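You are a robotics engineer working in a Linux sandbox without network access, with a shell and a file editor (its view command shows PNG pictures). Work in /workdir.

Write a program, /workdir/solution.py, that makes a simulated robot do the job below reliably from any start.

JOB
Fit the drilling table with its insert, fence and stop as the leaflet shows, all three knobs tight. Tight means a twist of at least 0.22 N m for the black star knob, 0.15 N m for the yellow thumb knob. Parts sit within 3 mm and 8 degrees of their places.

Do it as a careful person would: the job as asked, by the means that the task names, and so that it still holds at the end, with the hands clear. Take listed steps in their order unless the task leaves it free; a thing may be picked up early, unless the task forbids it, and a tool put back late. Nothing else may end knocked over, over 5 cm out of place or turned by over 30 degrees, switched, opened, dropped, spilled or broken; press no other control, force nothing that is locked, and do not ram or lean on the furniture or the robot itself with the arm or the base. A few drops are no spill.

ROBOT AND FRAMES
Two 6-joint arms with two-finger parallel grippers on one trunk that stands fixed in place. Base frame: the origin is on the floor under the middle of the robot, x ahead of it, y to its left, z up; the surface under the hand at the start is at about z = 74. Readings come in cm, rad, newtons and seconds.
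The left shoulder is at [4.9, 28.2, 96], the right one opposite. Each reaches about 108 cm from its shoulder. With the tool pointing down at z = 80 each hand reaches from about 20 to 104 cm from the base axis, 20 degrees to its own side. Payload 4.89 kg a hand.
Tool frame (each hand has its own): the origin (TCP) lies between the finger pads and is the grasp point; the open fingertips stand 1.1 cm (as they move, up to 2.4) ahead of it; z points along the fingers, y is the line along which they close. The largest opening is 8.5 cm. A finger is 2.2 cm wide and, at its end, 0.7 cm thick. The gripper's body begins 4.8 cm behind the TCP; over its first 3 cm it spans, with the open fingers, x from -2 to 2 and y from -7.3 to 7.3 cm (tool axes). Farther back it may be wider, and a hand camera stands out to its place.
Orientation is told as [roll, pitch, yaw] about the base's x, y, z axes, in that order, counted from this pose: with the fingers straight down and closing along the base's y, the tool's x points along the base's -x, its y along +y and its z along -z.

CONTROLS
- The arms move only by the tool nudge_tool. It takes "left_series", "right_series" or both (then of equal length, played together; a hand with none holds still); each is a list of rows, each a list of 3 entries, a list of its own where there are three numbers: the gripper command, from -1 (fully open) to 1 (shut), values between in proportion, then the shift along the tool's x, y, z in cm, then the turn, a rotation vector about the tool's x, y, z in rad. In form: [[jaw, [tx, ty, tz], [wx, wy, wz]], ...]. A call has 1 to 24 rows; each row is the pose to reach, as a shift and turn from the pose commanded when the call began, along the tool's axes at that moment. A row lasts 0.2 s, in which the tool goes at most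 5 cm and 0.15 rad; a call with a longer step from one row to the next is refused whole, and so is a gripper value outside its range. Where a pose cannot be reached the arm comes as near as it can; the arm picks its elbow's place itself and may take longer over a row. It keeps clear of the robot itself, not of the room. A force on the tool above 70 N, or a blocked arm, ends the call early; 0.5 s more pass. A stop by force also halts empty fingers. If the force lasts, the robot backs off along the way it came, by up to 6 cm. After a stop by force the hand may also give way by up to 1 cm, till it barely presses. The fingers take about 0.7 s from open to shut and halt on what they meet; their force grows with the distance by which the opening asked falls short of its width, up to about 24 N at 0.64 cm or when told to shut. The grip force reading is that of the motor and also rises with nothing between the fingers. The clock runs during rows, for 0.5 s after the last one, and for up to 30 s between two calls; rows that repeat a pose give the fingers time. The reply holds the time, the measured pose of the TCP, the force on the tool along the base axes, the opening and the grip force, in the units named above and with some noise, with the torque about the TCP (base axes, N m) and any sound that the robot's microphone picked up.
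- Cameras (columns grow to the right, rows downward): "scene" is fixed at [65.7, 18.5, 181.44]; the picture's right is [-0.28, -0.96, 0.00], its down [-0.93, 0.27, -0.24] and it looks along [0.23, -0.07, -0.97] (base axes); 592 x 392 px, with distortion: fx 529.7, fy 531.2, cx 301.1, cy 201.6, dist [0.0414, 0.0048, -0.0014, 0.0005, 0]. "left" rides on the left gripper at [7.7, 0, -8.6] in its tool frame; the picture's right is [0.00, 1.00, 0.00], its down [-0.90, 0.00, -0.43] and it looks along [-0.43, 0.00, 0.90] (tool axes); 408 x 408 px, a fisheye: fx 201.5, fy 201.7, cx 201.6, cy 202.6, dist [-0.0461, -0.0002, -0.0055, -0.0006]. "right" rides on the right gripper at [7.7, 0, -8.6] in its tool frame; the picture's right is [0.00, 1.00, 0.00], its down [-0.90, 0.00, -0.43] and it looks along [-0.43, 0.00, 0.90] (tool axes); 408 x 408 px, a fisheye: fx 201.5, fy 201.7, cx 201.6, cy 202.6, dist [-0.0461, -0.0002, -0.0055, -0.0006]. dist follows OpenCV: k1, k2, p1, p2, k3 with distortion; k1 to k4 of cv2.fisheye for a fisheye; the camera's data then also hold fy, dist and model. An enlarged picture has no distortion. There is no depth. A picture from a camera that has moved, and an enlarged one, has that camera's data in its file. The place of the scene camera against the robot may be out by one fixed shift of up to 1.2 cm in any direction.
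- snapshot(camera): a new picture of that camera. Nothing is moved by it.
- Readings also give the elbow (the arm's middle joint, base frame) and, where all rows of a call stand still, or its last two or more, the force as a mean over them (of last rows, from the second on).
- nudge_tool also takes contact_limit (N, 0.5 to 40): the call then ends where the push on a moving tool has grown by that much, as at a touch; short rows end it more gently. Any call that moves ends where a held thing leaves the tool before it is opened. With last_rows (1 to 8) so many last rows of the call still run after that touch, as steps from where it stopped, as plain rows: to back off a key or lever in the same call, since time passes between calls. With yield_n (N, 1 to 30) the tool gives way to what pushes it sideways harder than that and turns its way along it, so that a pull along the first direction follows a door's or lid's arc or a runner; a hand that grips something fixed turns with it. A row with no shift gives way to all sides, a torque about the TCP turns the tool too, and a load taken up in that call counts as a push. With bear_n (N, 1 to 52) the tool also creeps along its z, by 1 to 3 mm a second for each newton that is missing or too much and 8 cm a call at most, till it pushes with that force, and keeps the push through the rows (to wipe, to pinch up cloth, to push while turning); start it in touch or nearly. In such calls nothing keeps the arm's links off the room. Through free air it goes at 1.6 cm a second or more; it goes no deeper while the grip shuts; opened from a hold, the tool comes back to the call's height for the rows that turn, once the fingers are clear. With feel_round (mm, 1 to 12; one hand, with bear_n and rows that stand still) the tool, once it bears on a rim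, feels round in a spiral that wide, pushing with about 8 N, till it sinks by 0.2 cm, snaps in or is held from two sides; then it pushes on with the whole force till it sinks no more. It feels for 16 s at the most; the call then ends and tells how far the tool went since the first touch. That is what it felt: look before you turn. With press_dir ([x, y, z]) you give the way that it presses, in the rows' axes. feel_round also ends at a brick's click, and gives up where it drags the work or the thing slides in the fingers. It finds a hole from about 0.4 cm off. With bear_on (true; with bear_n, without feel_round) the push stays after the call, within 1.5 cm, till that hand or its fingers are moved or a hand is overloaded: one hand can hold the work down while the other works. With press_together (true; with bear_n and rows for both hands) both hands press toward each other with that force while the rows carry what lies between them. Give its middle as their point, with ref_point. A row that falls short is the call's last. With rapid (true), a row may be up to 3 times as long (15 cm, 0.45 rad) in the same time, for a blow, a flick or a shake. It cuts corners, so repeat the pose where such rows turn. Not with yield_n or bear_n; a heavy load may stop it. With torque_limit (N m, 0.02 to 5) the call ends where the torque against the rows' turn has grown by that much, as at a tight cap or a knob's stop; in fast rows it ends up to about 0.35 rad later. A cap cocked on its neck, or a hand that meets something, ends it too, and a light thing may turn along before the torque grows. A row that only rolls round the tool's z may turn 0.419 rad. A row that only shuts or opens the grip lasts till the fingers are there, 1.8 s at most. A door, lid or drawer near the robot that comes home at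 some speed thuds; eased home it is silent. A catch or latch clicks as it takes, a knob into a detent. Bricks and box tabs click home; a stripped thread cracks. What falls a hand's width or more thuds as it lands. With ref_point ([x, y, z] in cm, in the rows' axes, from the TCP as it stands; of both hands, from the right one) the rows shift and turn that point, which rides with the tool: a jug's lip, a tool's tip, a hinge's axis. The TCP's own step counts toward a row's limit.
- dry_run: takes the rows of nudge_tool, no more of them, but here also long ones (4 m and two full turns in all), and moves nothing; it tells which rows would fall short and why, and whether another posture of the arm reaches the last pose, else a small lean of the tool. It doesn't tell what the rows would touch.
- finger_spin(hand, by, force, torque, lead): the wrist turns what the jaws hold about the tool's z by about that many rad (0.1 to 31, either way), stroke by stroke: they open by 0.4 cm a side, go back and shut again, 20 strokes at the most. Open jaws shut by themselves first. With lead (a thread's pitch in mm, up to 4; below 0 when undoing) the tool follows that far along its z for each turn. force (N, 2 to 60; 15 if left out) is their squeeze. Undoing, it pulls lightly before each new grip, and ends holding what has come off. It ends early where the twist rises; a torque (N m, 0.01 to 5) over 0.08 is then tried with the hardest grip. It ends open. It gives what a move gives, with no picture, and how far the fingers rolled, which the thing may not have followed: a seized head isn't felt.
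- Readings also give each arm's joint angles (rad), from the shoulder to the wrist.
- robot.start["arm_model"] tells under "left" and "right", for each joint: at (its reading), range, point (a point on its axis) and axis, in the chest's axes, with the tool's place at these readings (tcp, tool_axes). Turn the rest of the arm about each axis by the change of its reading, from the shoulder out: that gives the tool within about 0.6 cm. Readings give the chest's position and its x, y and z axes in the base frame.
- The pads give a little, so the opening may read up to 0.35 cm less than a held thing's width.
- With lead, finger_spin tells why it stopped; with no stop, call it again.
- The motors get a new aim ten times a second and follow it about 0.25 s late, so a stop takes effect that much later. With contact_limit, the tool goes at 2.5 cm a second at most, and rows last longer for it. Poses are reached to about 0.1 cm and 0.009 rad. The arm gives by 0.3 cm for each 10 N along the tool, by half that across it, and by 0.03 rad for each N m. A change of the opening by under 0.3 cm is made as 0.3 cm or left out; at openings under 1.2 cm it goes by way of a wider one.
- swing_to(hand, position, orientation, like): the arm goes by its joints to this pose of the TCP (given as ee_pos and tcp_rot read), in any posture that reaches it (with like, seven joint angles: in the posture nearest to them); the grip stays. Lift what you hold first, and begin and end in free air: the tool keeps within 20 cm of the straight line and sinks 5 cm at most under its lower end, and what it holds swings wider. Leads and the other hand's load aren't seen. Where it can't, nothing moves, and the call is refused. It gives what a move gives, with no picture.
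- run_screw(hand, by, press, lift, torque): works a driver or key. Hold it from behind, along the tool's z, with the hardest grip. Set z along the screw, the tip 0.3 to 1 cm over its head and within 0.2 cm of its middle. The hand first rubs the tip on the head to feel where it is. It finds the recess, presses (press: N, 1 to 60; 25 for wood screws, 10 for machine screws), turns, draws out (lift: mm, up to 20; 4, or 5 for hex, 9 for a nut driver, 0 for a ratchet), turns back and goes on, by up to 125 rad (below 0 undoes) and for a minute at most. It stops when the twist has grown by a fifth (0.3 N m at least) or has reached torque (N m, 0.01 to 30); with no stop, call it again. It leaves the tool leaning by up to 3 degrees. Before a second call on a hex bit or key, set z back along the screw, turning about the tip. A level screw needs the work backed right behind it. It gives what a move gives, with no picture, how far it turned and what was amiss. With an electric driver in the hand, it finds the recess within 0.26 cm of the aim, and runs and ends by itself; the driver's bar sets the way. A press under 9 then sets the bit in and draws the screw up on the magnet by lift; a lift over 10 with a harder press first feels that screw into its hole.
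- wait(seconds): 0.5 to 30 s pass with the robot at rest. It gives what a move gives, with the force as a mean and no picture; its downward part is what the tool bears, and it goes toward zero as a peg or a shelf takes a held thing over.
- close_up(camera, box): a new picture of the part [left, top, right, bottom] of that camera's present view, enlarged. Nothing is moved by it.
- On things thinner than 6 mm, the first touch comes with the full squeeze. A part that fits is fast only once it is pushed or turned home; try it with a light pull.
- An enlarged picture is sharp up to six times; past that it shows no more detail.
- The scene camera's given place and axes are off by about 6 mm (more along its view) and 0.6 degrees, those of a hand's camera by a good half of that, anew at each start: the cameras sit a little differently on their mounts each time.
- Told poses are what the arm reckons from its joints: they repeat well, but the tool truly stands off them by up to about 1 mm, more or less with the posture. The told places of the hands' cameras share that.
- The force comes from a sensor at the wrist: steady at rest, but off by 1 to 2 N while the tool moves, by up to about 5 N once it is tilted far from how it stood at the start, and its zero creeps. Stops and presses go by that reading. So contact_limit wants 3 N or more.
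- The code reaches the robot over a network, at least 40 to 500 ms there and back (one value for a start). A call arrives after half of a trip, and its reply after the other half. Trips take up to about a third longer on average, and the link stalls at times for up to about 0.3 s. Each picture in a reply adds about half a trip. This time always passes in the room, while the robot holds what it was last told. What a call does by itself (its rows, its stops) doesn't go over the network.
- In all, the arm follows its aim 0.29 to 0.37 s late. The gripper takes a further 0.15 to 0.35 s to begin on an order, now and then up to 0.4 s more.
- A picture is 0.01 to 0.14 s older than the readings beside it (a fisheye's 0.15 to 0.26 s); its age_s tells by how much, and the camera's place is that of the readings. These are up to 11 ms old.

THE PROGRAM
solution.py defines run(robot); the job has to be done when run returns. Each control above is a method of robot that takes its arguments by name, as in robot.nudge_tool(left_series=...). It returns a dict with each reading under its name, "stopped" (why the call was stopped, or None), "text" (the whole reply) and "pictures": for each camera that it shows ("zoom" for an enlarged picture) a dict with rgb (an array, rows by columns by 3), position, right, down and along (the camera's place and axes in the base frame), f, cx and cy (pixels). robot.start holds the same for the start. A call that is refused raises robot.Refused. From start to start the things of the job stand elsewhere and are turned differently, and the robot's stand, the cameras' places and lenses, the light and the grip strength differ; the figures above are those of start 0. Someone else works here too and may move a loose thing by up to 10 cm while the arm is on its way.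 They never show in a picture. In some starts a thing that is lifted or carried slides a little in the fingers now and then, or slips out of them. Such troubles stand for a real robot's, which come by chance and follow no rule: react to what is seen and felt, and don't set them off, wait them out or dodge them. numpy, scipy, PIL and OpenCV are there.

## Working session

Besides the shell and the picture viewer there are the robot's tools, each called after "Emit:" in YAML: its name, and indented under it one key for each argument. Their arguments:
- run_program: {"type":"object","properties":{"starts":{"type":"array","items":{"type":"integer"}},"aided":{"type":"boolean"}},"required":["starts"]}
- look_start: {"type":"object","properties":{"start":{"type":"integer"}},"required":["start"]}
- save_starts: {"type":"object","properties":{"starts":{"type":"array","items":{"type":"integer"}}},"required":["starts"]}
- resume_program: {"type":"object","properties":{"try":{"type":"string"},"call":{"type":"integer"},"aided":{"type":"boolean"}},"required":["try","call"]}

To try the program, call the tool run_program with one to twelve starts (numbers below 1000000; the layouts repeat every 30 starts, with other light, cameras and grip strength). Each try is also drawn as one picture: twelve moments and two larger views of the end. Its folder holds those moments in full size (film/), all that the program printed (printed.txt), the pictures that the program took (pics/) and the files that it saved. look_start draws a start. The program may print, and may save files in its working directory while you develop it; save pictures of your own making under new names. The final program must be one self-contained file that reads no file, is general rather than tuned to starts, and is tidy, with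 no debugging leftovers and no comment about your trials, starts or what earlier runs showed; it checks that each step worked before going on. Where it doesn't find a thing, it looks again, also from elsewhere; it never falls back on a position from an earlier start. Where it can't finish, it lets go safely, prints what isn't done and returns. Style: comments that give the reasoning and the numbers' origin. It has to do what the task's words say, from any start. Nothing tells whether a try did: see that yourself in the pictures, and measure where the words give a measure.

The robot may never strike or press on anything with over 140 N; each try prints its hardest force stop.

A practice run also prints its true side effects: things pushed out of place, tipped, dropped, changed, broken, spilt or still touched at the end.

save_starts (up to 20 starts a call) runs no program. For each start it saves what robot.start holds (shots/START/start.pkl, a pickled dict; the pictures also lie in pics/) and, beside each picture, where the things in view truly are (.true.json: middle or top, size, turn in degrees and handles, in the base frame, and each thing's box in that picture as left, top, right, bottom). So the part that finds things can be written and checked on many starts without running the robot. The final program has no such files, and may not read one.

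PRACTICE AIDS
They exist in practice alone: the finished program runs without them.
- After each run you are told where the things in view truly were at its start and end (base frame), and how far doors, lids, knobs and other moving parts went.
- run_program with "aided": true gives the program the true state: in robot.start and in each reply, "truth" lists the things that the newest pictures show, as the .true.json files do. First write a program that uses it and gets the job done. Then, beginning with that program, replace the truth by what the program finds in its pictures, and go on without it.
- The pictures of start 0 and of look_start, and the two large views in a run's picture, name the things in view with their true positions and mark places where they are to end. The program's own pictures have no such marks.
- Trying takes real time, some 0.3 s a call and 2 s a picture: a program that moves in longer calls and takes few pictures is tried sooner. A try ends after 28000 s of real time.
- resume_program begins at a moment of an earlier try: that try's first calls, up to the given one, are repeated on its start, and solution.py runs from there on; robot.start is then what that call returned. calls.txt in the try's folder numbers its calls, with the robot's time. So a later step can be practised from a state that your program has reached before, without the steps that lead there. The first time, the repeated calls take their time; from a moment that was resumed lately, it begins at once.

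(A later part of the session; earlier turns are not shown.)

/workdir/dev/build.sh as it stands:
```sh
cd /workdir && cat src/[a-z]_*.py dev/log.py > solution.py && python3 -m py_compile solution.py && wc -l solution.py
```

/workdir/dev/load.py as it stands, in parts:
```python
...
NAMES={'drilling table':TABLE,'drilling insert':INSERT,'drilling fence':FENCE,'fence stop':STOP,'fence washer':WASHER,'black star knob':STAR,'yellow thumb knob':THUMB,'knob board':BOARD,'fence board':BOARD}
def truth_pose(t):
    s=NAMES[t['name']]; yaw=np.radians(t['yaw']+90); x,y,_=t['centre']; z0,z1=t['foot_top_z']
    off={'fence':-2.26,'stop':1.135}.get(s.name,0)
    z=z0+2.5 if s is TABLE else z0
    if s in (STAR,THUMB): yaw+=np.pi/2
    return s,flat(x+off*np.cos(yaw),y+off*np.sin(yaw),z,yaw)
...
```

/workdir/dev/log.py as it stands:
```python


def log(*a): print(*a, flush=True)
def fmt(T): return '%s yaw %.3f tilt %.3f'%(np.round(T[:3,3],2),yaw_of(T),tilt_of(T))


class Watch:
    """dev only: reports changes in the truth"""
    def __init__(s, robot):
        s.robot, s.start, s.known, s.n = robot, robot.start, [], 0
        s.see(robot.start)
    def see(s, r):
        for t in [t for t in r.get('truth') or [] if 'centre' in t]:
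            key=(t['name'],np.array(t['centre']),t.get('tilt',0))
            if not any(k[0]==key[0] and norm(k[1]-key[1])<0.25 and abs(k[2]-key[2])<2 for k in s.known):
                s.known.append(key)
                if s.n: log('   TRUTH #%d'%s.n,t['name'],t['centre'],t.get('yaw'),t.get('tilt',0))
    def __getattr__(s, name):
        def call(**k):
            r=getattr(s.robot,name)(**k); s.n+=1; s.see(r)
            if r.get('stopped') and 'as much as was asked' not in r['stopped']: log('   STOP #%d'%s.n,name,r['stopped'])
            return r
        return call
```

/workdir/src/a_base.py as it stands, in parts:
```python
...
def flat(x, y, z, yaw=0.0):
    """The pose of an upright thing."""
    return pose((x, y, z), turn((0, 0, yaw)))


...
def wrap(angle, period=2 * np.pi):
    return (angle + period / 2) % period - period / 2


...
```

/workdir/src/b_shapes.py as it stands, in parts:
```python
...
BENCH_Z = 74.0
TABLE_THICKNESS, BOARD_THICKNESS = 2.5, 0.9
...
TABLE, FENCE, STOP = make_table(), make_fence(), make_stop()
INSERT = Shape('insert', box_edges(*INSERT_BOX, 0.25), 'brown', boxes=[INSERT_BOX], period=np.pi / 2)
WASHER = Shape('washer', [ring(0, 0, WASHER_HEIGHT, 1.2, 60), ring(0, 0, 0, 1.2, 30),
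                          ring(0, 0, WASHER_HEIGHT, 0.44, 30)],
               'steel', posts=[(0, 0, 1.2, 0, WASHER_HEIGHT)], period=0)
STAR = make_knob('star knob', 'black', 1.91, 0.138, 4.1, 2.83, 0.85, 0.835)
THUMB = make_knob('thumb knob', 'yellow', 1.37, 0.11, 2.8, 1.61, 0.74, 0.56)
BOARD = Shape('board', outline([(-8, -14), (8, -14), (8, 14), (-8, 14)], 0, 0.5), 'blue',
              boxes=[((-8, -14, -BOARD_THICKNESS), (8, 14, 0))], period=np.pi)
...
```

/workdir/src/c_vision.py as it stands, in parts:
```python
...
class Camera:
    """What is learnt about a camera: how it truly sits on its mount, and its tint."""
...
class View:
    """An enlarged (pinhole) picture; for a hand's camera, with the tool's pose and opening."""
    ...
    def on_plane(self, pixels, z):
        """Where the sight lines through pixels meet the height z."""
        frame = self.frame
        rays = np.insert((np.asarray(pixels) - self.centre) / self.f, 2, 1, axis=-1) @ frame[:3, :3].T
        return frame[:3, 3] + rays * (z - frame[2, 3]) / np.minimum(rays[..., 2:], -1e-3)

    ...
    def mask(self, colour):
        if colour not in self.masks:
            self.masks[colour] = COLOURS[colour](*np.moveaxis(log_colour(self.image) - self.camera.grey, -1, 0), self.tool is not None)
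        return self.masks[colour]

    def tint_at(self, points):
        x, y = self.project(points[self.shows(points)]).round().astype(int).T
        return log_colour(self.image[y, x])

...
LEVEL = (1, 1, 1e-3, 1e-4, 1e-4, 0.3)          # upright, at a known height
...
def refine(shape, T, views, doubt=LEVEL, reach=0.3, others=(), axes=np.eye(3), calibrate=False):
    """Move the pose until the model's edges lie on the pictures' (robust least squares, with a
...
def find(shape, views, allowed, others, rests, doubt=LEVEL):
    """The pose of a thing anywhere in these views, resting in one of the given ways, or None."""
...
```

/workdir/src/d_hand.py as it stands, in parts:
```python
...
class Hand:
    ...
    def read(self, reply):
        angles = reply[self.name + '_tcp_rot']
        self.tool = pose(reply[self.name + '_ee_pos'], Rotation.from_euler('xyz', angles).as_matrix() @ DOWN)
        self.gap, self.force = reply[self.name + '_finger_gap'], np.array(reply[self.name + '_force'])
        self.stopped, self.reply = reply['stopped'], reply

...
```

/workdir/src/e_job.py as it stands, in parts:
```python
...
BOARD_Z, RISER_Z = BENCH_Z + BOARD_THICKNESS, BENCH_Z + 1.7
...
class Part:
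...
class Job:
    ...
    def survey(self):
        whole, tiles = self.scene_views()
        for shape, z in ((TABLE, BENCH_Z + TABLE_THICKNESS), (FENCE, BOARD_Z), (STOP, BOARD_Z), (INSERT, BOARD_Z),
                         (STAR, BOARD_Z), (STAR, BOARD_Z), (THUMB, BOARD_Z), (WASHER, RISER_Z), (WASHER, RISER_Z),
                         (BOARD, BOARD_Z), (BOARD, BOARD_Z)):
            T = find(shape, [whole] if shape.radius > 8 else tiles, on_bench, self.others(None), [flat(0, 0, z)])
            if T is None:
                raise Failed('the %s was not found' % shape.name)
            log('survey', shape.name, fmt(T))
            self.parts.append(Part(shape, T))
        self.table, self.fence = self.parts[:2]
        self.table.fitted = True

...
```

View /workdir/pics/b1.png

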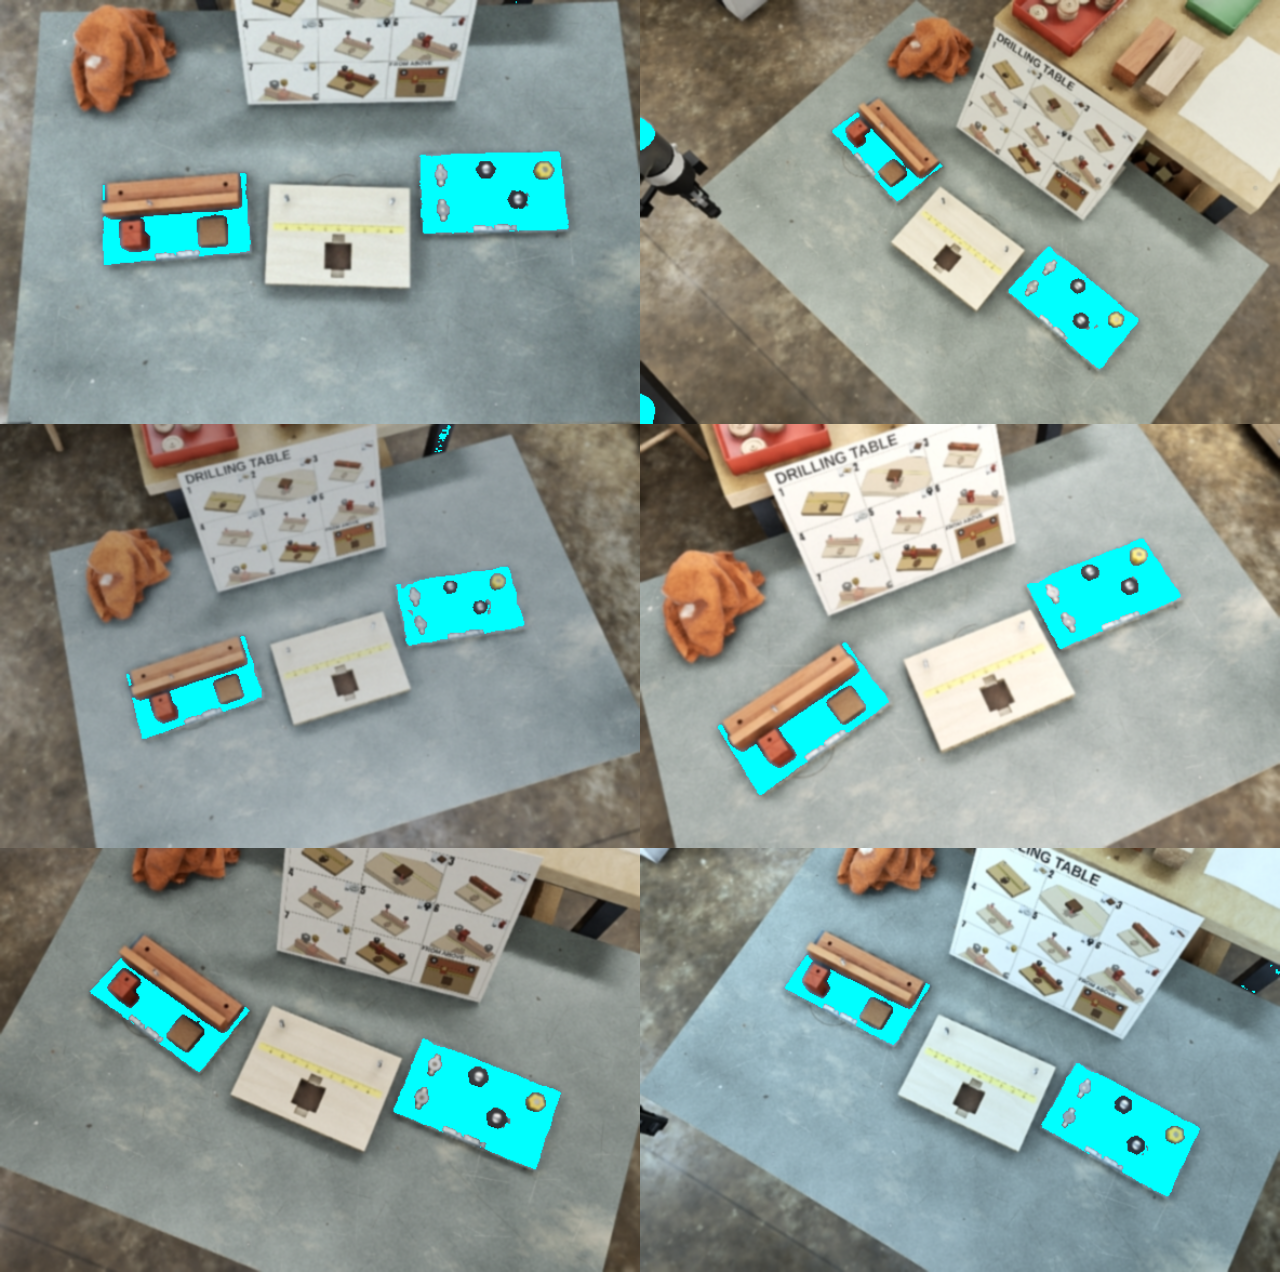

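```bash
cd /workdir; cat > dev/t4.py <<'E'
exec(open('/workdir/dev/load.py').read())
L=log
ims=[]
for st in (3,5,8,12,16,17):
    d=pickle.load(open(f'runs/011_start{st}/shots.pkl','rb'))
    cam=Camera('scene')
    full=View(d['scene'],cam)
    g=np.array([[x,y,74] for x in range(50,76,3) for y in range(-30,40,3)]); cam.grey=np.median(full.tint_at(g),0)
    tiles=[View(t,cam) for t in d['tiles']]
    others=[]
    for s,z in ((TABLE,76.5),(FENCE,74.9),(STOP,74.9),(INSERT,74.9),(STAR,74.9),(STAR,74.9),(THUMB,74.9),(WASHER,75.7),(WASHER,75.7),(BOARD,74.9),(BOARD,74.9)):
        log=L if s is BOARD else (lambda *a:None)
        T=find(s,[full] if s.radius>8 else tiles,on_bench,others,[flat(0,0,z)])
        if T is not None: others.append((s,T))
    print(st)
E
python3 dev/t4.py; python3 - <<'E'
import json
for s in (3,8,16):
    import glob
    f=glob.glob(f'/workdir/shots/{s}/pics/*scene*.true.json')[0]
    d=json.load(open(f))
    d=d if isinstance(d,list) else d.get('things',d)
    for t in d: print(s,{k:t[k] for k in t if k in('name','centre','size','yaw')})
E
```

```text
      find board [ 93.38 -22.03  74.9 ] yaw -0.002 tilt 0.000 worth 0.95
      find board [88.8  39.38 74.9 ] yaw 0.063 tilt 0.000 worth 0.91
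3
      find board [ 92.88 -22.45  74.9 ] yaw -0.001 tilt 0.000 worth 0.92
      find board [91.92 40.68 74.9 ] yaw -0.109 tilt 0.000 worth 0.89
5
      find board [ 93.74 -22.98  74.9 ] yaw -0.111 tilt 0.000 worth 0.66
      find board [91.57 35.89 74.9 ] yaw -0.053 tilt 0.000 worth 0.54
      find board [90.44 41.22 74.9 ] yaw 0.064 tilt 0.000 worth 0.72
      find board [ 93.94 -21.33  74.9 ] yaw -0.102 tilt 0.000 worth 0.44
      find board [ 93.5  -25.13  74.9 ] yaw -0.113 tilt 0.000 worth 0.43
      find board [92.12 36.21 74.9 ] yaw 0.043 tilt 0.000 worth 0.56
      find board [ 93.74 -22.98  74.9 ] yaw -0.111 tilt 0.000 worth 0.66
      find board [91.57 35.89 74.9 ] yaw -0.053 tilt 0.000 worth 0.54
      find board [90.44 41.22 74.9 ] yaw 0.064 tilt 0.000 worth 0.72
      find board [ 93.94 -21.33  74.9 ] yaw -0.102 tilt 0.000 worth 0.44
      find board [ 93.5  -25.13  74.9 ] yaw -0.113 tilt 0.000 worth 0.43
      find board [92.12 36.21 74.9 ] yaw 0.043 tilt 0.000 worth 0.56
8
      find board [ 92.84 -21.79  74.9 ] yaw 0.001 tilt 0.000 worth 0.95
      find board [89.47 41.86 74.9 ] yaw 0.060 tilt 0.000 worth 0.31
      find board [91.52 41.59 74.9 ] yaw 0.243 tilt 0.000 worth 0.87
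12
      find board [ 91.87 -22.34  74.9 ] yaw -0.035 tilt 0.000 worth 0.88
      find board [88.6  40.94 74.9 ] yaw -0.254 tilt 0.000 worth 0.72
      find board [88.62 40.89 74.9 ] yaw -0.259 tilt 0.000 worth 0.69
      find board [88.21 35.69 74.9 ] yaw -0.269 tilt 0.000 worth 0.67
16
      find board [ 92.94 -23.84  74.9 ] yaw 0.003 tilt 0.000 worth 0.87
      find board [90.99 39.02 74.9 ] yaw 0.020 tilt 0.000 worth 0.82
      find board [90.95 39.02 74.9 ] yaw 0.017 tilt 0.000 worth 0.82
      find board [92.57 33.95 74.9 ] yaw -0.007 tilt 0.000 worth 0.67
17
3 {'name': 'drilling table', 'centre': [85.0, 7.8, 76.7], 'size': [27.0, 19.0, 5.5], 'yaw': -93.0}
3 {'name': 'drilling insert', 'centre': [86.2, 31.7, 75.6], 'size': [5.0, 5.0, 1.4], 'yaw': -86.0}
3 {'name': 'drilling fence', 'centre': [93.6, 39.2, 78.1], 'size': [25.0, 6.3, 6.4], 'yaw': -86.0}
3 {'name': 'fence stop', 'centre': [85.5, 45.7, 77.5], 'size': [3.4, 4.4, 5.2], 'yaw': -86.0}
3 {'name': 'fence washer', 'centre': [89.5, -12.5, 75.8], 'size': [2.4, 2.4, 0.3], 'yaw': -90.0}
3 {'name': 'fence washer', 'centre': [96.5, -12.5, 75.8], 'size': [2.4, 2.4, 0.3], 'yaw': -90.0}
3 {'name': 'black star knob', 'centre': [96.5, -20.5, 76.9], 'size': [4.1, 3.8, 4.1], 'yaw': -90.0}
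3 {'name': 'black star knob', 'centre': [90.5, -26.0, 76.9], 'size': [4.1, 3.8, 4.1], 'yaw': -90.0}
3 {'name': 'yellow thumb knob', 'centre': [96.5, -32.0, 76.3], 'size': [2.9, 2.7, 2.8], 'yaw': -90.0}
3 {'name': 'fence board', 'centre': [89.2, 38.9, 74.4], 'size': [28.0, 16.0, 0.9], 'yaw': -86.0}
8 {'name': 'drilling table', 'centre': [85.7, 8.9, 76.7], 'size': [27.0, 19.0, 5.5], 'yaw': -89.0}
8 {'name': 'drilling insert', 'centre': [87.7, 34.0, 75.6], 'size': [5.0, 5.0, 1.4], 'yaw': -87.0}
8 {'name': 'drilling fence', 'centre': [95.2, 41.4, 78.1], 'size': [25.0, 6.3, 6.4], 'yaw': -87.0}
8 {'name': 'fence stop', 'centre': [87.2, 48.0, 77.5], 'size': [3.4, 4.4, 5.2], 'yaw': -87.0}
8 {'name': 'fence washer', 'centre': [90.1, -12.0, 75.8], 'size': [2.4, 2.4, 0.3], 'yaw': -97.0}
8 {'name': 'fence washer', 'centre': [97.1, -12.8, 75.8], 'size': [2.4, 2.4, 0.3], 'yaw': -97.0}
8 {'name': 'black star knob', 'centre': [96.1, -20.8, 76.9], 'size': [4.1, 3.8, 4.1], 'yaw': -97.0}
8 {'name': 'black star knob', 'centre': [89.4, -25.5, 76.9], 'size': [4.1, 3.8, 4.1], 'yaw': -97.0}
8 {'name': 'yellow thumb knob', 'centre': [94.6, -32.2, 76.3], 'size': [2.9, 2.7, 2.8], 'yaw': -97.0}
8 {'name': 'fence board', 'centre': [90.9, 41.2, 74.4], 'size': [28.0, 16.0, 0.9], 'yaw': -87.0}
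16 {'name': 'drilling table', 'centre': [86.1, 7.4, 76.7], 'size': [27.0, 19.0, 5.5], 'yaw': -92.0}
16 {'name': 'drilling insert', 'centre': [84.9, 34.2, 75.6], 'size': [5.0, 5.0, 1.4], 'yaw': -105.0}
16 {'name': 'drilling fence', 'centre': [94.3, 38.9, 78.1], 'size': [25.0, 6.3, 6.4], 'yaw': -105.0}
16 {'name': 'fence stop', 'centre': [88.8, 47.7, 77.5], 'size': [3.4, 4.4, 5.2], 'yaw': -105.0}
16 {'name': 'fence washer', 'centre': [89.4, -12.3, 75.8], 'size': [2.4, 2.4, 0.3], 'yaw': -92.0}
16 {'name': 'fence washer', 'centre': [96.4, -12.6, 75.8], 'size': [2.4, 2.4, 0.3], 'yaw': -92.0}
16 {'name': 'black star knob', 'centre': [96.2, -20.6, 76.9], 'size': [4.1, 3.8, 4.1], 'yaw': -92.0}
16 {'name': 'black star knob', 'centre': [90.0, -25.9, 76.9], 'size': [4.1, 3.8, 4.1], 'yaw': -92.0}
16 {'name': 'yellow thumb knob', 'centre': [95.8, -32.0, 76.3], 'size': [2.9, 2.7, 2.8], 'yaw': -92.0}
16 {'name': 'knob board', 'centre': [92.6, -22.4, 74.8], 'size': [28.0, 16.0, 1.7], 'yaw': -92.0}
16 {'name': 'fence board', 'centre': [90.1, 40.0, 74.4], 'size': [28.0, 16.0, 0.9], 'yaw': -105.0}
```

```bash
cd /workdir; python3 - <<'E'
import re
p='src/c_vision.py'; s=open(p).read()
s+='''

def find_boards(view, allowed, others):
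    """The boards that the parts come on. Their edges hardly stand out from the bench, so each is
    first taken as the rectangle round a large blue patch."""
    count, labels = cv2.connectedComponents(view.mask(BOARD.colour).astype(np.uint8))
    for label in range(1, count):
        points = view.on_plane(np.argwhere(labels == label)[:, ::-1], BENCH_Z + BOARD_THICKNESS)
        if len(points) > 200 and allowed(points.mean(0)):
            middle, sides, degrees = cv2.minAreaRect(points[:, :2].astype(np.float32))
            if max(sides) > 22 and min(sides) > 8:
                yaw = wrap(np.radians(degrees + 90 * (sides[0] > sides[1])), np.pi)
                yield refine(BOARD, flat(*middle, points[0, 2], yaw), [view], LEVEL, 1.5, others)[0]
'''
open(p,'w').write(s)
p='src/e_job.py'; s=open(p).read()
s=s.replace(""", (WASHER, RISER_Z), (WASHER, RISER_Z),
                         (BOARD, BOARD_Z), (BOARD, BOARD_Z)):""",""", (WASHER, RISER_Z), (WASHER, RISER_Z)):""")
s=s.replace("""        self.table, self.fence = self.parts[:2]
""","""        self.parts += [Part(BOARD, T) for T in find_boards(whole, on_bench, self.others(None))]
        self.table, self.fence = self.parts[:2]
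""")
open(p,'w').write(s)
E
cat > dev/t4.py <<'E'
exec(open('/workdir/dev/load.py').read())
log=lambda *a:None
for st in (3,5,8,12,16,17):
    d=pickle.load(open(f'runs/011_start{st}/shots.pkl','rb'))
    cam=Camera('scene')
    full=View(d['scene'],cam)
    g=np.array([[x,y,74] for x in range(50,76,3) for y in range(-30,40,3)]); cam.grey=np.median(full.tint_at(g),0)
    tr=[truth_pose(t) for t in d['truth'] if t['name'] in NAMES]
    print(st,[fmt(T) for T in find_boards(full,on_bench,tr)])
E
python3 dev/t4.py; sh dev/build.sh
```

```text
3 ['[ 93.38 -22.03  74.9 ] yaw -0.002 tilt 0.000', '[89.89 39.45 74.9 ] yaw 0.057 tilt 0.000']
5 ['[93.23 40.51 74.9 ] yaw -0.124 tilt 0.000', '[ 92.9  -22.45  74.9 ] yaw -0.001 tilt 0.000']
8 ['[ 93.74 -22.98  74.9 ] yaw -0.111 tilt 0.000', '[91.87 41.29 74.9 ] yaw 0.054 tilt 0.000']
12 ['[ 92.84 -21.79  74.9 ] yaw 0.001 tilt 0.000', '[92.69 41.89 74.9 ] yaw 0.238 tilt 0.000']
16 ['[89.7  40.58 74.9 ] yaw -0.274 tilt 0.000', '[ 91.87 -22.34  74.9 ] yaw -0.035 tilt 0.000']
17 ['[92.25 39.06 74.9 ] yaw 0.028 tilt 0.000', '[ 92.94 -23.84  74.9 ] yaw 0.003 tilt 0.000']
1077 solution.py
```

Emit:
run_program:
  starts: [2,3,4,5,6,7]
  aided: true

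```text
start 2: the program ran to its end; ended at 682 s after 391 calls; force stops 0; side effects: none; picture: runs/021_start2/film.png
truly, at the start (base frame, cm): drilling table middle [84.7, 7.3, 76.7], turned -86.0 degrees; drilling insert middle [87.9, 34.5, 75.6], turned -82.0 degrees; drilling fence middle [94.8, 42.5, 78.1], turned -82.0 degrees; fence stop middle [86.2, 48.4, 77.5], turned -82.0 degrees; fence washer middle [89.8, -12.8, 75.8], turned -94.0 degrees; fence washer middle [96.8, -13.2, 75.8], turned -94.0 degrees; black star knob middle [96.3, -21.2, 76.9], turned -94.0 degrees; black star knob middle [89.9, -26.3, 76.9], turned -94.0 degrees; yellow thumb knob middle [95.5, -32.7, 76.3], turned -94.0 degrees; knob board middle [92.6, -23.0, 74.8], turned -94.0 degrees
truly, at the end (base frame, cm): drilling table middle [65.2, 6.9, 76.7], turned -89.0 degrees; drilling insert middle [61.2, 6.9, 75.8], turned -89.0 degrees; drilling fence middle [70.5, 6.9, 79.7], turned -89.0 degrees; fence stop middle [67.1, 10.3, 79.3], turned -89.0 degrees; fence washer middle [71.8, -3.1, 78.1], turned -96.0 degrees; fence washer middle [71.5, 17.0, 78.1], turned -94.0 degrees; black star knob middle [71.6, 17.0, 81.1], turned -120.0 degrees; black star knob middle [71.8, -3.0, 81.1], turned -120.0 degrees; yellow thumb knob middle [68.2, 10.4, 83.9], turned -120.0 degrees
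 0.000 matched 0.93
  update thumb knob [ 95.55 -32.74  74.93] yaw 0.472 tilt 0.000 by [2.046 0.286 0.029] 0.027
pick thumb knob yaw 0.00 0
    right t=633.5 [ 95.71 -32.9   83.62] F [0.1 0.1 0.6] gap 3.75  
    right t=636.2 [ 95.5  -32.78  81.76] F [0.4 0.2 0.5] gap 3.75  
    right t=638.0 [ 95.54 -32.71  80.88] F [0.  0.2 0.3] gap 3.75  {'contact_limit': 7}
  pregrasp matched 0.87
  update thumb knob [ 95.56 -32.74  74.93] yaw 0.464 tilt 0.000 by [ 0.011 -0.007 -0.   ] -0.007
    right t=640.0 [ 95.55 -32.71  80.92] F [0.2 0.4 0.5] gap 3.75  
    right t=641.5 [ 95.59 -32.72  80.92] F [0.3 0.1 0.5] gap 3.75  
    right t=646.4 [ 95.56 -32.73  78.09] F [0.3 0.2 0.4] gap 3.75  {'contact_limit': 4}
  down to -0.02
    right t=648.6 [ 95.56 -32.73  78.12] F [0.2 0.1 0.4] gap 2.67  
   TRUTH #373 yellow thumb knob [95.6, -32.7, 77.8] -94.0 0
    right t=650.5 [ 95.6  -32.74  79.59] F [0.4 0.2 0.2] gap 2.67  
  hold fits 0.82 0.82
  hold thumb knob [-0.03 -0.07  0.04] [-0.002 -0.002 -0.011] matched 0.82
   TRUTH #375 yellow thumb knob [68.3, 10.4, 85.8] -120.0 0
    right t=656.1 [68.33 10.39 87.6 ] F [-0.1 -0.2  0.3] gap 2.67  
  base matched 0.97 [ 0.   -0.04 -0.  ] 0.001
  hold fits 0.84 0.83
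  hold thumb knob [-0.03  0.03  0.01] [-0.006 -0.002 -0.006] matched 0.84
   TRUTH #378 yellow thumb knob [68.3, 10.4, 84.7] -120.0 0
    right t=658.9 [68.35 10.39 86.54] F [0.1 0.4 0. ] gap 2.67  
    right t=660.3 [68.3  10.41 86.5 ] F [0.4 0.  0.1] gap 2.67  
    right t=661.8 [68.2  10.39 86.47] F [ 0.1  0.2 -0.1] gap 2.67  
    right t=663.2 [68.2  10.37 86.49] F [0.  0.2 0.2] gap 2.67  
   TRUTH #382 yellow thumb knob [68.2, 10.4, 83.9] -120.0 0
    right t=665.8 [68.25 10.37 85.73] F [-0.3 -0.3  0.7] gap 2.67 stopped in row 7 (right hand): the force on the tool changed by as muc {'contact_limit': 4}
  lowered thumb knob left 0.07 [ 0.021 -0.002]
    right t=667.9 [68.25 10.37 85.73] F [0.1 0.1 0.4] gap 3.45  
    right t=669.1 [68.21 10.37 89.71] F [0.3 0.3 0.3] gap 3.45  
    right t=672.0 [68.03  5.61 92.12] F [0.2 0.6 0.1] gap 3.45  
  measure fence [68.36  6.81 76.42] yaw 0.027 tilt 0.000 worth 0.97
    right t=676.2 [68.05  8.07 92.09] F [0.2 0.1 0.3] gap 3.45  
  measure fence [68.3   6.76 76.43] yaw 0.027 tilt 0.000 worth 0.99
  measure fence [68.33  6.78 76.42] yaw 0.027 tilt 0.000 matched 0.97
  update fence [68.33  6.78 76.42] yaw 0.027 tilt 0.000 by [-0.009 -0.013  0.001] 0.006
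    right t=681.3 [ 51.91 -48.   102.11] F [ 0.3  0.3 -0.1] gap 3.45

start 3: the program ran to its end; ended at 500 s after 391 calls; force stops 0; side effects: none; picture: runs/021_start3/film.png
truly, at the start (base frame, cm): drilling table middle [85.0, 7.8, 76.7], turned -93.0 degrees; drilling insert middle [86.2, 31.7, 75.6], turned -86.0 degrees; drilling fence middle [93.6, 39.2, 78.1], turned -86.0 degrees; fence stop middle [85.5, 45.7, 77.5], turned -86.0 degrees; fence washer middle [89.5, -12.5, 75.8], turned -90.0 degrees; fence washer middle [96.5, -12.5, 75.8], turned -90.0 degrees; black star knob middle [96.5, -20.5, 76.9], turned -90.0 degrees; black star knob middle [90.5, -26.0, 76.9], turned -90.0 degrees; yellow thumb knob middle [96.5, -32.0, 76.3], turned -90.0 degrees; fence board middle [89.2, 38.9, 74.4], turned -86.0 degrees
truly, at the end (base frame, cm): drilling table middle [65.2, 8.0, 76.7], turned -90.0 degrees; drilling insert middle [61.2, 8.1, 75.8], turned -90.0 degrees; drilling fence middle [70.6, 8.0, 79.7], turned -90.0 degrees; fence stop middle [67.3, 11.4, 79.3], turned -90.0 degrees; fence washer middle [71.7, -2.0, 78.1], turned -90.0 degrees; fence washer middle [71.7, 18.0, 78.1], turned -91.0 degrees; black star knob middle [71.7, -2.0, 81.1], turned -120.0 degrees; black star knob middle [71.7, 18.0, 81.1], turned -60.0 degrees; yellow thumb knob middle [68.4, 11.5, 83.9], turned -59.0 degrees
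96.51 -32.01  74.93] yaw 0.526 tilt 0.000 matched 0.90
  update thumb knob [ 96.51 -32.01  74.93] yaw 0.526 tilt 0.000 by [-0.193 -0.685  0.034] 0.011
pick thumb knob yaw 5.24 0
    right t=465.8 [ 95.66 -31.61  83.73] F [ 0.3 -0.5 -1. ] gap 3.76  
    right t=466.9 [ 96.51 -32.03  81.77] F [-0.6 -0.5 -0.1] gap 3.76  
    right t=468.4 [ 96.51 -32.02  80.91] F [ 0.7 -0.8 -0.7] gap 3.76  {'contact_limit': 7}
  pregrasp matched 0.87
  update thumb knob [ 96.51 -32.03  74.93] yaw 0.523 tilt 0.000 by [-0.006 -0.019 -0.   ] -0.004
    right t=469.4 [ 96.51 -32.02  80.92] F [ 0.2 -0.8 -0.7] gap 3.76  
    right t=470.4 [ 96.48 -32.02  80.92] F [-0.2 -0.5 -1.2] gap 3.76  
    right t=474.9 [ 96.55 -32.03  78.12] F [-0.6  0.2 -0.4] gap 3.76  {'contact_limit': 4}
  down to 0.00
    right t=476.6 [ 96.55 -32.03  78.14] F [-0.6  0.  -0.2] gap 2.72  
   TRUTH #375 yellow thumb knob [96.5, -31.9, 77.8] -89.0 1
    right t=478.1 [ 96.51 -32.04  79.63] F [-0.2 -0.2 -0.8] gap 2.72  
  hold fits 0.86 0.88
  hold thumb knob [-0.05  0.08  0.03] [-0.012  0.001 -0.013] matched 0.86
   TRUTH #377 yellow thumb knob [68.4, 11.5, 85.8] -59.0 0
    right t=482.8 [68.46 11.44 87.65] F [-0.3 -0.9 -0.5] gap 2.72  
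  base matched 0.97 [-0.01 -0.11  0.  ] 0.001
  hold fits 0.85 0.92
  hold thumb knob [-0.   -0.02 -0.01] [0.011 0.012 0.002] matched 0.88
   TRUTH #380 yellow thumb knob [68.3, 11.5, 84.7] -59.0 1
    right t=484.1 [68.34 11.44 86.55] F [ 0.1 -0.6 -0.7] gap 2.72  
   TRUTH #381 yellow thumb knob [68.3, 11.5, 83.9] -59.0 0
    right t=486.4 [68.34 11.41 85.74] F [-0.4 -0.5  1.1] gap 2.72 stopped in row 7 (right hand): the force on the tool changed by as muc {'contact_limit': 4}
  lowered thumb knob left 0.10 [ 0.004 -0.016]
    right t=487.9 [68.36 11.42 85.73] F [-1.4 -1.7  7.5] gap 2.72  {'bear_n': 8}
  pushed thumb knob left 0.09 [ 0.024 -0.006]
    right t=490.0 [68.35 11.41 85.74] F [-0.7 -0.8 -0.1] gap 3.56  
    right t=490.9 [68.35 11.4  89.34] F [-0.5 -0.7 -0.7] gap 3.56  
    right t=493.0 [68.15  6.77 92.17] F [-0.2 -0.3 -0.8] gap 3.56  
  measure fence [68.38  7.96 76.43] yaw 0.002 tilt 0.000 worth 0.97
    right t=496.0 [68.12  9.14 92.21] F [ 0.5 -1.4 -1.2] gap 3.56  
  measure fence [68.41  7.93 76.44] yaw 0.003 tilt 0.000 worth 0.97
  measure fence [68.4   7.95 76.43] yaw 0.002 tilt 0.000 matched 0.96
  update fence [68.4   7.95 76.43] yaw 0.002 tilt 0.000 by [-0.011 -0.018  0.028] -0.002
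    right t=500.2 [ 51.93 -48.   101.86] F [-0.1 -0.5 -0.9] gap 3.56

start 4: the program ran to its end; ended at 131 s after 104 calls; force stops 0; side effects: none; picture: runs/021_start4/film.png
truly, at the start (base frame, cm): drilling table middle [88.2, 7.2, 76.7], turned -89.0 degrees; drilling insert middle [84.8, 32.3, 75.6], turned -98.0 degrees; drilling fence middle [93.5, 38.1, 78.1], turned -98.0 degrees; fence stop middle [86.8, 46.1, 77.5], turned -98.0 degrees; fence washer middle [90.3, -12.9, 75.8], turned -93.0 degrees; fence washer middle [97.3, -13.3, 75.8], turned -93.0 degrees; black star knob middle [96.9, -21.3, 76.9], turned -93.0 degrees; black star knob middle [90.7, -26.5, 76.9], turned -93.0 degrees; yellow thumb knob middle [96.3, -32.8, 76.3], turned -93.0 degrees; knob board middle [93.3, -23.1, 74.8], turned -93.0 degrees
truly, at the end (base frame, cm): drilling table middle [65.0, 7.1, 76.7], turned -90.0 degrees; drilling insert middle [61.0, 7.1, 76.4], turned -90.0 degrees; drilling fence middle [93.5, 38.1, 78.1], turned -98.0 degrees; fence stop middle [86.8, 46.1, 77.5], turned -98.0 degrees; fence washer middle [90.3, -12.9, 75.8], turned -93.0 degrees; fence washer middle [97.3, -13.3, 75.8], turned -93.0 degrees; black star knob middle [96.9, -21.3, 76.9], turned -93.0 degrees; black star knob middle [90.7, -26.5, 76.9], turned -93.0 degrees; yellow thumb knob middle [96.3, -32.8, 76.3], turned -93.0 degrees
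 4}
  down to 0.06
    left t=109.9 [84.8  32.23 77.67] F [-0.2  0.2  0.3] gap 4.99  
   TRUTH #81 drilling insert [84.8, 32.2, 77.1] -98.0 0
    left t=111.5 [84.79 32.23 79.12] F [ 0.  0. -1.] gap 4.99  
  hold insert [-0.04 -0.01  0.01] [-0.001 -0.012 -0.002] matched 1.00
   TRUTH #83 drilling insert [60.8, 7.1, 81.8] -90.0 1
    left t=114.5 [60.85  7.16 83.89] F [ 0.1  0.6 -0.4] gap 4.99  
   TRUTH #84 drilling insert [61.0, 7.1, 76.4] -90.0 16
   STOP #84 nudge_tool stopped in row 4 (left hand): the held thing left the tool; the commanded pose is now the measured one
    left t=115.8 [60.88  7.16 82.34] F [0.2 0.2 0. ] gap 3.9 stopped in row 4 (left hand): the held thing left the tool; the comman {'contact_limit': 7}
Trying again: the left hand was stopped on its way
    left t=117.8 [60.87  7.16 82.34] F [ 0.2  0.4 -0.1] gap 4.74  
    left t=118.9 [60.89  7.13 88.36] F [ 0.   0.7 -0.8] gap 4.74  
    left t=121.1 [60.77  6.95 83.45] F [-0.2  0.5  0.1] gap 4.74  
  measure insert [60.91  7.16 74.9 ] yaw -0.229 tilt 0.012 worth 0.00
    left t=123.3 [60.77  6.95 83.46] F [-0.3  0.5  0.1] gap 8.51  
    left t=125.5 [55.66  6.97 94.07] F [ 0.1  0.  -1. ] gap 8.51  
      find insert [61.29  7.18 74.9 ] yaw -0.785 tilt 0.000 worth 0.00
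      find insert [47.21 -4.73 74.77] yaw 0.002 tilt 0.000 worth 0.43
      find insert [64.25  7.08 74.9 ] yaw -0.785 tilt 0.000 worth 0.00
      find insert [47.21 -4.75 74.75] yaw 0.001 tilt 0.000 worth 0.43
      find insert [47.22 -4.79 74.65] yaw 0.002 tilt 0.000 worth 0.44
      find insert [60.11  4.91 74.9 ] yaw -0.785 tilt 0.000 worth 0.00
    left t=129.9 [ 52.    47.98 102.09] F [ 0.1  0.3 -0.7] gap 8.51  
grey scene [-0.04723835  0.02060461  5.198732  ]
      find insert [59.92  5.82 74.9 ] yaw -0.785 tilt 0.000 worth 0.00
      find insert [109.2  -11.64  74.9 ] yaw -0.087 tilt 0.000 worth 0.63
      find insert [109.23 -11.66  74.9 ] yaw -0.083 tilt 0.000 worth 0.66
      find insert [109.7   -7.03  74.9 ] yaw -0.131 tilt 0.000 worth 0.76
      find insert [109.71  -7.02  74.9 ] yaw -0.124 tilt 0.000 worth 0.75
      find insert [109.74  -7.02  74.9 ] yaw -0.121 tilt 0.000 worth 0.76
      find insert [109.75  -7.03  74.9 ] yaw -0.122 tilt 0.000 worth 0.76
      find insert [61.99  7.   74.9 ] yaw -0.785 tilt 0.000 worth 0.00
      find insert [57.77  7.1  74.9 ] yaw -0.804 tilt 0.000 worth 0.03
      find insert [58.    4.44 74.9 ] yaw -0.785 tilt 0.000 worth 0.00
Not done: the insert was not found again

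start 5: the program ran to its end; ended at 557 s after 387 calls; force stops 0; side effects: none; picture: runs/021_start5/film.png
truly, at the start (base frame, cm): drilling table middle [85.3, 7.7, 76.7], turned -87.0 degrees; drilling insert middle [88.7, 33.6, 75.6], turned -96.0 degrees; drilling fence middle [97.3, 39.7, 78.1], turned -96.0 degrees; fence stop middle [90.4, 47.5, 77.5], turned -96.0 degrees; fence washer middle [89.5, -12.5, 75.8], turned -90.0 degrees; fence washer middle [96.5, -12.5, 75.8], turned -90.0 degrees; black star knob middle [96.5, -20.5, 76.9], turned -90.0 degrees; black star knob middle [90.5, -26.0, 76.9], turned -90.0 degrees; yellow thumb knob middle [96.5, -32.0, 76.3], turned -90.0 degrees; knob board middle [93.0, -22.5, 74.8], turned -90.0 degrees
truly, at the end (base frame, cm): drilling table middle [65.2, 7.5, 76.7], turned -90.0 degrees; drilling insert middle [61.2, 7.4, 75.8], turned -90.0 degrees; drilling fence middle [70.5, 7.4, 79.7], turned -90.0 degrees; fence stop middle [67.1, 11.0, 79.3], turned -90.0 degrees; fence washer middle [71.7, -2.6, 78.1], turned -90.0 degrees; fence washer middle [71.6, 17.4, 78.1], turned -90.0 degrees; black star knob middle [71.7, 17.5, 81.1], turned -120.0 degrees; black star knob middle [71.7, -2.5, 81.1], turned -120.0 degrees; yellow thumb knob middle [68.2, 10.9, 83.9], turned -120.0 degrees
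yaw 0.521 tilt 0.000 worth 0.85
  measure thumb knob [ 96.49 -32.    74.88] yaw 0.522 tilt 0.000 matched 0.90
  update thumb knob [ 96.49 -32.    74.88] yaw 0.522 tilt 0.000 by [ 0.141 -0.021 -0.017] 0.003
pick thumb knob yaw 0.00 0
    right t=518.5 [ 95.46 -31.5   83.52] F [-0.1 -0.9 -0.5] gap 3.77  
    right t=521.1 [ 96.45 -31.94  81.6 ] F [ 0.   0.1 -0.4] gap 3.72  
    right t=522.8 [ 96.53 -32.    80.88] F [ 0.2  0.9 -0.6] gap 3.72  {'contact_limit': 7}
  pregrasp matched 0.84
  update thumb knob [ 96.47 -31.98  74.88] yaw 0.516 tilt 0.000 by [-0.029  0.02   0.   ] -0.006
    right t=524.1 [ 96.47 -31.94  80.88] F [ 0.   0.6 -0.6] gap 3.72  
    right t=525.4 [ 96.42 -31.99  80.89] F [ 0.2 -0.1 -0.6] gap 3.72  
    right t=530.0 [ 96.43 -31.99  78.04] F [ 0.1 -0.2 -0.3] gap 3.72  {'contact_limit': 4}
  down to -0.03
    right t=531.8 [ 96.43 -31.99  78.04] F [ 0.1 -0.3  0. ] gap 2.68  
   TRUTH #371 yellow thumb knob [96.5, -32.0, 77.8] -90.0 0
    right t=533.5 [ 96.47 -31.97  79.57] F [ 0.1 -0.5 -1. ] gap 2.68  
  hold fits 0.89 0.95
  hold thumb knob [0.   0.03 0.01] [-0.006  0.022 -0.001] matched 0.91
   TRUTH #373 yellow thumb knob [68.2, 10.9, 85.6] -120.0 1
    right t=538.5 [68.1  10.98 87.41] F [ 0.4 -1.1 -0.5] gap 2.68  
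  base matched 0.95 [-0.01 -0.09  0.  ] 0.001
  hold fits 0.87 0.86
  hold thumb knob [-0.03 -0.03  0.02] [ 0.01  -0.015  0.003] matched 0.87
   TRUTH #376 yellow thumb knob [68.2, 10.9, 84.6] -120.0 1
    right t=540.2 [68.17 10.91 86.35] F [ 0.4 -0.6 -0.8] gap 2.68  
    right t=541.5 [68.12 10.91 86.31] F [ 0.3 -0.5 -0.5] gap 2.68  
   TRUTH #378 yellow thumb knob [68.2, 10.9, 83.9] -120.0 0
    right t=543.7 [68.13 10.9  85.65] F [ 1.2 -0.3  0.7] gap 2.68 stopped in row 7 (right hand): the force on the tool changed by as muc {'contact_limit': 4}
  lowered thumb knob left 0.05 [ 0.023 -0.012]
    right t=545.6 [68.13 10.89 85.66] F [ 0.8 -0.7  0.2] gap 3.48  
    right t=546.6 [68.19 10.95 89.61] F [-0.3  0.1 -1.4] gap 3.48  
    right t=549.0 [67.82  6.15 92.18] F [ 0.4  0.  -0.7] gap 3.48  
  measure fence [68.2   7.36 76.41] yaw 0.003 tilt 0.000 worth 1.00
    right t=552.5 [67.8   8.64 92.14] F [ 0.3 -0.4 -0.2] gap 3.48  
  measure fence [68.21  7.4  76.43] yaw 0.003 tilt 0.000 worth 1.00
  measure fence [68.21  7.38 76.42] yaw 0.003 tilt 0.000 matched 1.00
  update fence [68.21  7.38 76.42] yaw 0.003 tilt 0.000 by [-0.004 -0.039  0.009] -0.000
    right t=557.1 [ 51.93 -47.95 102.02] F [ 0.3  0.9 -0.8] gap 3.48

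start 6: the program ran to its end; ended at 704 s after 404 calls; force stops 0; side effects: none; picture: runs/021_start6/film.png
truly, at the start (base frame, cm): drilling table middle [88.9, 8.5, 76.7], turned -94.0 degrees; drilling insert middle [88.0, 32.0, 75.6], turned -89.0 degrees; drilling fence middle [95.7, 39.1, 78.1], turned -89.0 degrees; fence stop middle [87.9, 46.0, 77.5], turned -89.0 degrees; fence washer middle [89.5, -12.5, 75.8], turned -90.0 degrees; fence washer middle [96.5, -12.5, 75.8], turned -90.0 degrees; black star knob middle [96.5, -20.5, 76.9], turned -90.0 degrees; black star knob middle [90.5, -26.0, 76.9], turned -90.0 degrees; yellow thumb knob middle [96.5, -32.0, 76.3], turned -90.0 degrees; knob board middle [93.0, -22.5, 74.8], turned -90.0 degrees
truly, at the end (base frame, cm): drilling table middle [65.0, 8.5, 76.7], turned -90.0 degrees; drilling insert middle [61.1, 8.6, 75.8], turned -90.0 degrees; drilling fence middle [70.4, 8.5, 79.7], turned -90.0 degrees; fence stop middle [67.0, 12.0, 79.3], turned -90.0 degrees; fence washer middle [71.6, -1.4, 78.1], turned -90.0 degrees; fence washer middle [71.6, 18.5, 78.1], turned -89.0 degrees; black star knob middle [71.5, -1.4, 81.1], turned -120.0 degrees; black star knob middle [71.5, 18.6, 81.1], turned -120.0 degrees; yellow thumb knob middle [68.1, 12.0, 83.9], turned -60.0 degrees
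9] yaw 0.527 tilt 0.000 matched 0.87
  update thumb knob [ 96.52 -32.    74.89] yaw 0.527 tilt 0.000 by [ 0.192  0.096 -0.009] 0.015
pick thumb knob yaw 5.24 0
    right t=656.7 [ 95.71 -31.6   83.57] F [0.6 0.1 0.8] gap 3.77  
    right t=658.2 [ 96.46 -32.    81.67] F [0.5 0.6 0.7] gap 3.77  
    right t=660.1 [ 96.51 -32.    80.87] F [ 0.4 -0.2  1.1] gap 3.77  {'contact_limit': 7}
  pregrasp matched 0.85
  update thumb knob [ 96.56 -32.05  74.89] yaw 0.523 tilt 0.000 by [ 0.035 -0.048 -0.   ] -0.004
    right t=662.1 [ 96.53 -32.09  80.86] F [0.5 0.2 0.5] gap 3.77  
    right t=667.0 [ 96.56 -32.09  78.09] F [0.7 0.8 0.5] gap 3.77  {'contact_limit': 4}
  down to 0.02
    right t=669.1 [ 96.56 -32.08  78.11] F [0.7 0.1 0.5] gap 2.69  
   TRUTH #386 yellow thumb knob [96.5, -32.0, 77.8] -90.0 0
    right t=671.0 [ 96.55 -32.08  79.58] F [ 1.4  0.5 -0.2] gap 2.69  
  hold fits 0.88 0.86
  hold thumb knob [ 0.01 -0.05 -0.01] [0.014 0.016 0.009] matched 0.88
   TRUTH #388 yellow thumb knob [68.0, 11.9, 85.7] -60.0 1
    right t=677.0 [68.   11.89 87.53] F [ 0.9  0.6 -0.2] gap 2.69  
  base matched 0.94 [-0.02 -0.06 -0.  ] 0.000
  hold fits 0.91 0.87
  hold thumb knob [ 0.01 -0.    0.03] [-0.008  0.012  0.002] matched 0.91
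   TRUTH #391 yellow thumb knob [68.0, 12.0, 84.7] -60.0 2
    right t=679.9 [68.02 11.96 86.51] F [1.  0.4 0. ] gap 2.69  
    right t=681.4 [68.03 11.92 86.5 ] F [0.8 0.7 0.3] gap 2.69  
    right t=682.9 [68.01 11.99 86.47] F [1.1 0.5 0.7] gap 2.69  
    right t=684.4 [67.99 11.95 86.42] F [0.9 0.  0. ] gap 2.69  
   TRUTH #395 fence stop [66.9, 12.0, 79.3] -90.0 3
   TRUTH #395 yellow thumb knob [68.0, 12.0, 83.9] -60.0 1
    right t=686.9 [67.98 11.93 85.7 ] F [1.7 0.9 1. ] gap 2.69 stopped in row 7 (right hand): the force on the tool changed by as muc {'contact_limit': 4}
  lowered thumb knob left 0.04 [-0.011 -0.007]
    right t=689.0 [67.98 11.92 85.71] F [1.  0.2 0.7] gap 3.57  
    right t=690.3 [68.   11.96 89.73] F [1.1 0.2 0.6] gap 3.57  
    right t=693.2 [67.84  7.17 92.06] F [ 0.1 -0.2  0.7] gap 3.57  
  measure fence [68.18  8.43 76.41] yaw 0.004 tilt 0.000 worth 0.95
    right t=697.6 [67.88  9.57 92.1 ] F [0.6 0.  0. ] gap 3.57  
  measure fence [68.14  8.39 76.45] yaw 0.004 tilt 0.000 worth 0.96
  measure fence [68.16  8.41 76.41] yaw 0.003 tilt 0.000 matched 0.95
  update fence [68.16  8.41 76.41] yaw 0.003 tilt 0.000 by [ 0.114 -0.02  -0.011] 0.002
    right t=703.3 [ 52.12 -48.03 102.03] F [ 1.2  0.6 -0.2] gap 3.57

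start 7: the program ran to its end; ended at 563 s after 392 calls; force stops 0; side effects: none; picture: runs/021_start7/film.png
truly, at the start (base frame, cm): drilling table middle [86.1, 7.7, 76.7], turned -91.0 degrees; drilling insert middle [88.7, 35.7, 75.6], turned -95.0 degrees; drilling fence middle [97.1, 42.0, 78.1], turned -95.0 degrees; fence stop middle [90.0, 49.6, 77.5], turned -95.0 degrees; fence washer middle [89.5, -12.5, 75.8], turned -90.0 degrees; fence washer middle [96.5, -12.5, 75.8], turned -90.0 degrees; black star knob middle [96.5, -20.5, 76.9], turned -90.0 degrees; black star knob middle [90.5, -26.0, 76.9], turned -90.0 degrees; yellow thumb knob middle [96.5, -32.0, 76.3], turned -90.0 degrees
truly, at the end (base frame, cm): drilling table middle [64.9, 7.7, 76.7], turned -90.0 degrees; drilling insert middle [60.8, 7.7, 75.8], turned -90.0 degrees; drilling fence middle [70.2, 7.6, 79.7], turned -90.0 degrees; fence stop middle [66.8, 11.1, 79.3], turned -90.0 degrees; fence washer middle [71.3, -2.2, 78.1], turned -89.0 degrees; fence washer middle [71.3, 17.7, 78.1], turned -90.0 degrees; black star knob middle [71.4, 17.7, 81.1], turned -120.0 degrees; black star knob middle [71.4, -2.3, 81.1], turned -60.0 degrees; yellow thumb knob middle [67.9, 11.1, 83.9], turned -60.0 degrees
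b [ 96.53 -31.98  74.96] yaw 0.534 tilt 0.000 matched 0.92
  update thumb knob [ 96.53 -31.98  74.96] yaw 0.534 tilt 0.000 by [0.197 1.024 0.062] 0.018
pick thumb knob yaw 5.24 0
    right t=525.1 [ 95.62 -31.49  83.63] F [-0.4 -0.7  0.4] gap 3.71  
    right t=526.3 [ 96.51 -32.02  81.85] F [-0.2  0.1  0.3] gap 3.71  
    right t=528.0 [ 96.53 -32.03  80.9 ] F [-0.2 -0.2  0.5] gap 3.71  {'contact_limit': 7}
  pregrasp matched 0.89
  update thumb knob [ 96.49 -31.97  74.96] yaw 0.527 tilt 0.000 by [-0.045  0.008 -0.   ] -0.008
    right t=529.2 [ 96.53 -32.03  80.91] F [ 0.  -0.1  0.5] gap 3.71  
    right t=530.5 [ 96.47 -31.96  80.93] F [-0.2 -0.2  0.5] gap 3.71  
    right t=535.1 [ 96.49 -31.99  78.12] F [ 0.2 -0.1  0. ] gap 3.71  {'contact_limit': 4}
  down to -0.02
    right t=537.1 [ 96.49 -31.99  78.13] F [ 0.3 -0.2  0.1] gap 2.69  
   TRUTH #375 yellow thumb knob [96.5, -32.0, 77.8] -90.0 0
    right t=538.7 [ 96.46 -31.97  79.65] F [-0.4 -0.6 -0.3] gap 2.69  
  hold fits 0.84 0.82
  hold thumb knob [-0.09 -0.02  0.07] [-0.003 -0.001 -0.006] matched 0.84
   TRUTH #377 yellow thumb knob [67.8, 11.2, 85.6] -60.0 0
    right t=543.8 [67.83 11.2  87.45] F [ 0.1 -0.4  0.4] gap 2.69  
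  base matched 0.95 [-0.01 -0.05 -0.  ] 0.001
  hold fits 0.83 0.82
  hold thumb knob [-0.01 -0.01  0.03] [ 0.001 -0.001 -0.001] matched 0.83
   TRUTH #380 yellow thumb knob [67.9, 11.2, 84.5] -60.0 0
    right t=545.6 [67.84 11.21 86.36] F [-0.1  0.   0.3] gap 2.69  
    right t=546.8 [67.86 11.2  86.44] F [0.2 0.  0.3] gap 2.69  
    right t=548.1 [67.89 11.18 86.49] F [-0.1  0.  -0.4] gap 2.69  
   TRUTH #383 yellow thumb knob [67.9, 11.1, 83.9] -60.0 0
    right t=550.2 [67.9  11.18 85.72] F [0.2 0.2 0.8] gap 2.69 stopped in row 7 (right hand): the force on the tool changed by as muc {'contact_limit': 4}
  lowered thumb knob left 0.03 [0.039 0.01 ]
    right t=552.0 [67.89 11.18 85.72] F [0.1 0.2 0.5] gap 3.57  
    right t=553.0 [67.88 11.16 89.68] F [-0.4 -0.1 -0.3] gap 3.57  
    right t=555.4 [67.53  6.44 92.18] F [0.1 0.2 0.1] gap 3.57  
  measure fence [67.93  7.65 76.43] yaw 0.004 tilt 0.000 worth 1.00
    right t=558.8 [67.6   8.99 92.16] F [ 0.  -0.6  0.5] gap 3.57  
  measure fence [67.93  7.63 76.44] yaw 0.004 tilt 0.000 worth 1.00
  measure fence [67.93  7.64 76.43] yaw 0.004 tilt 0.000 matched 1.00
  update fence [67.93  7.64 76.43] yaw 0.004 tilt 0.000 by [-0.029 -0.007  0.007] -0.002
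    right t=563.3 [ 51.72 -47.96 101.96] F [-0.2 -0.4  0.2] gap 3.57
```

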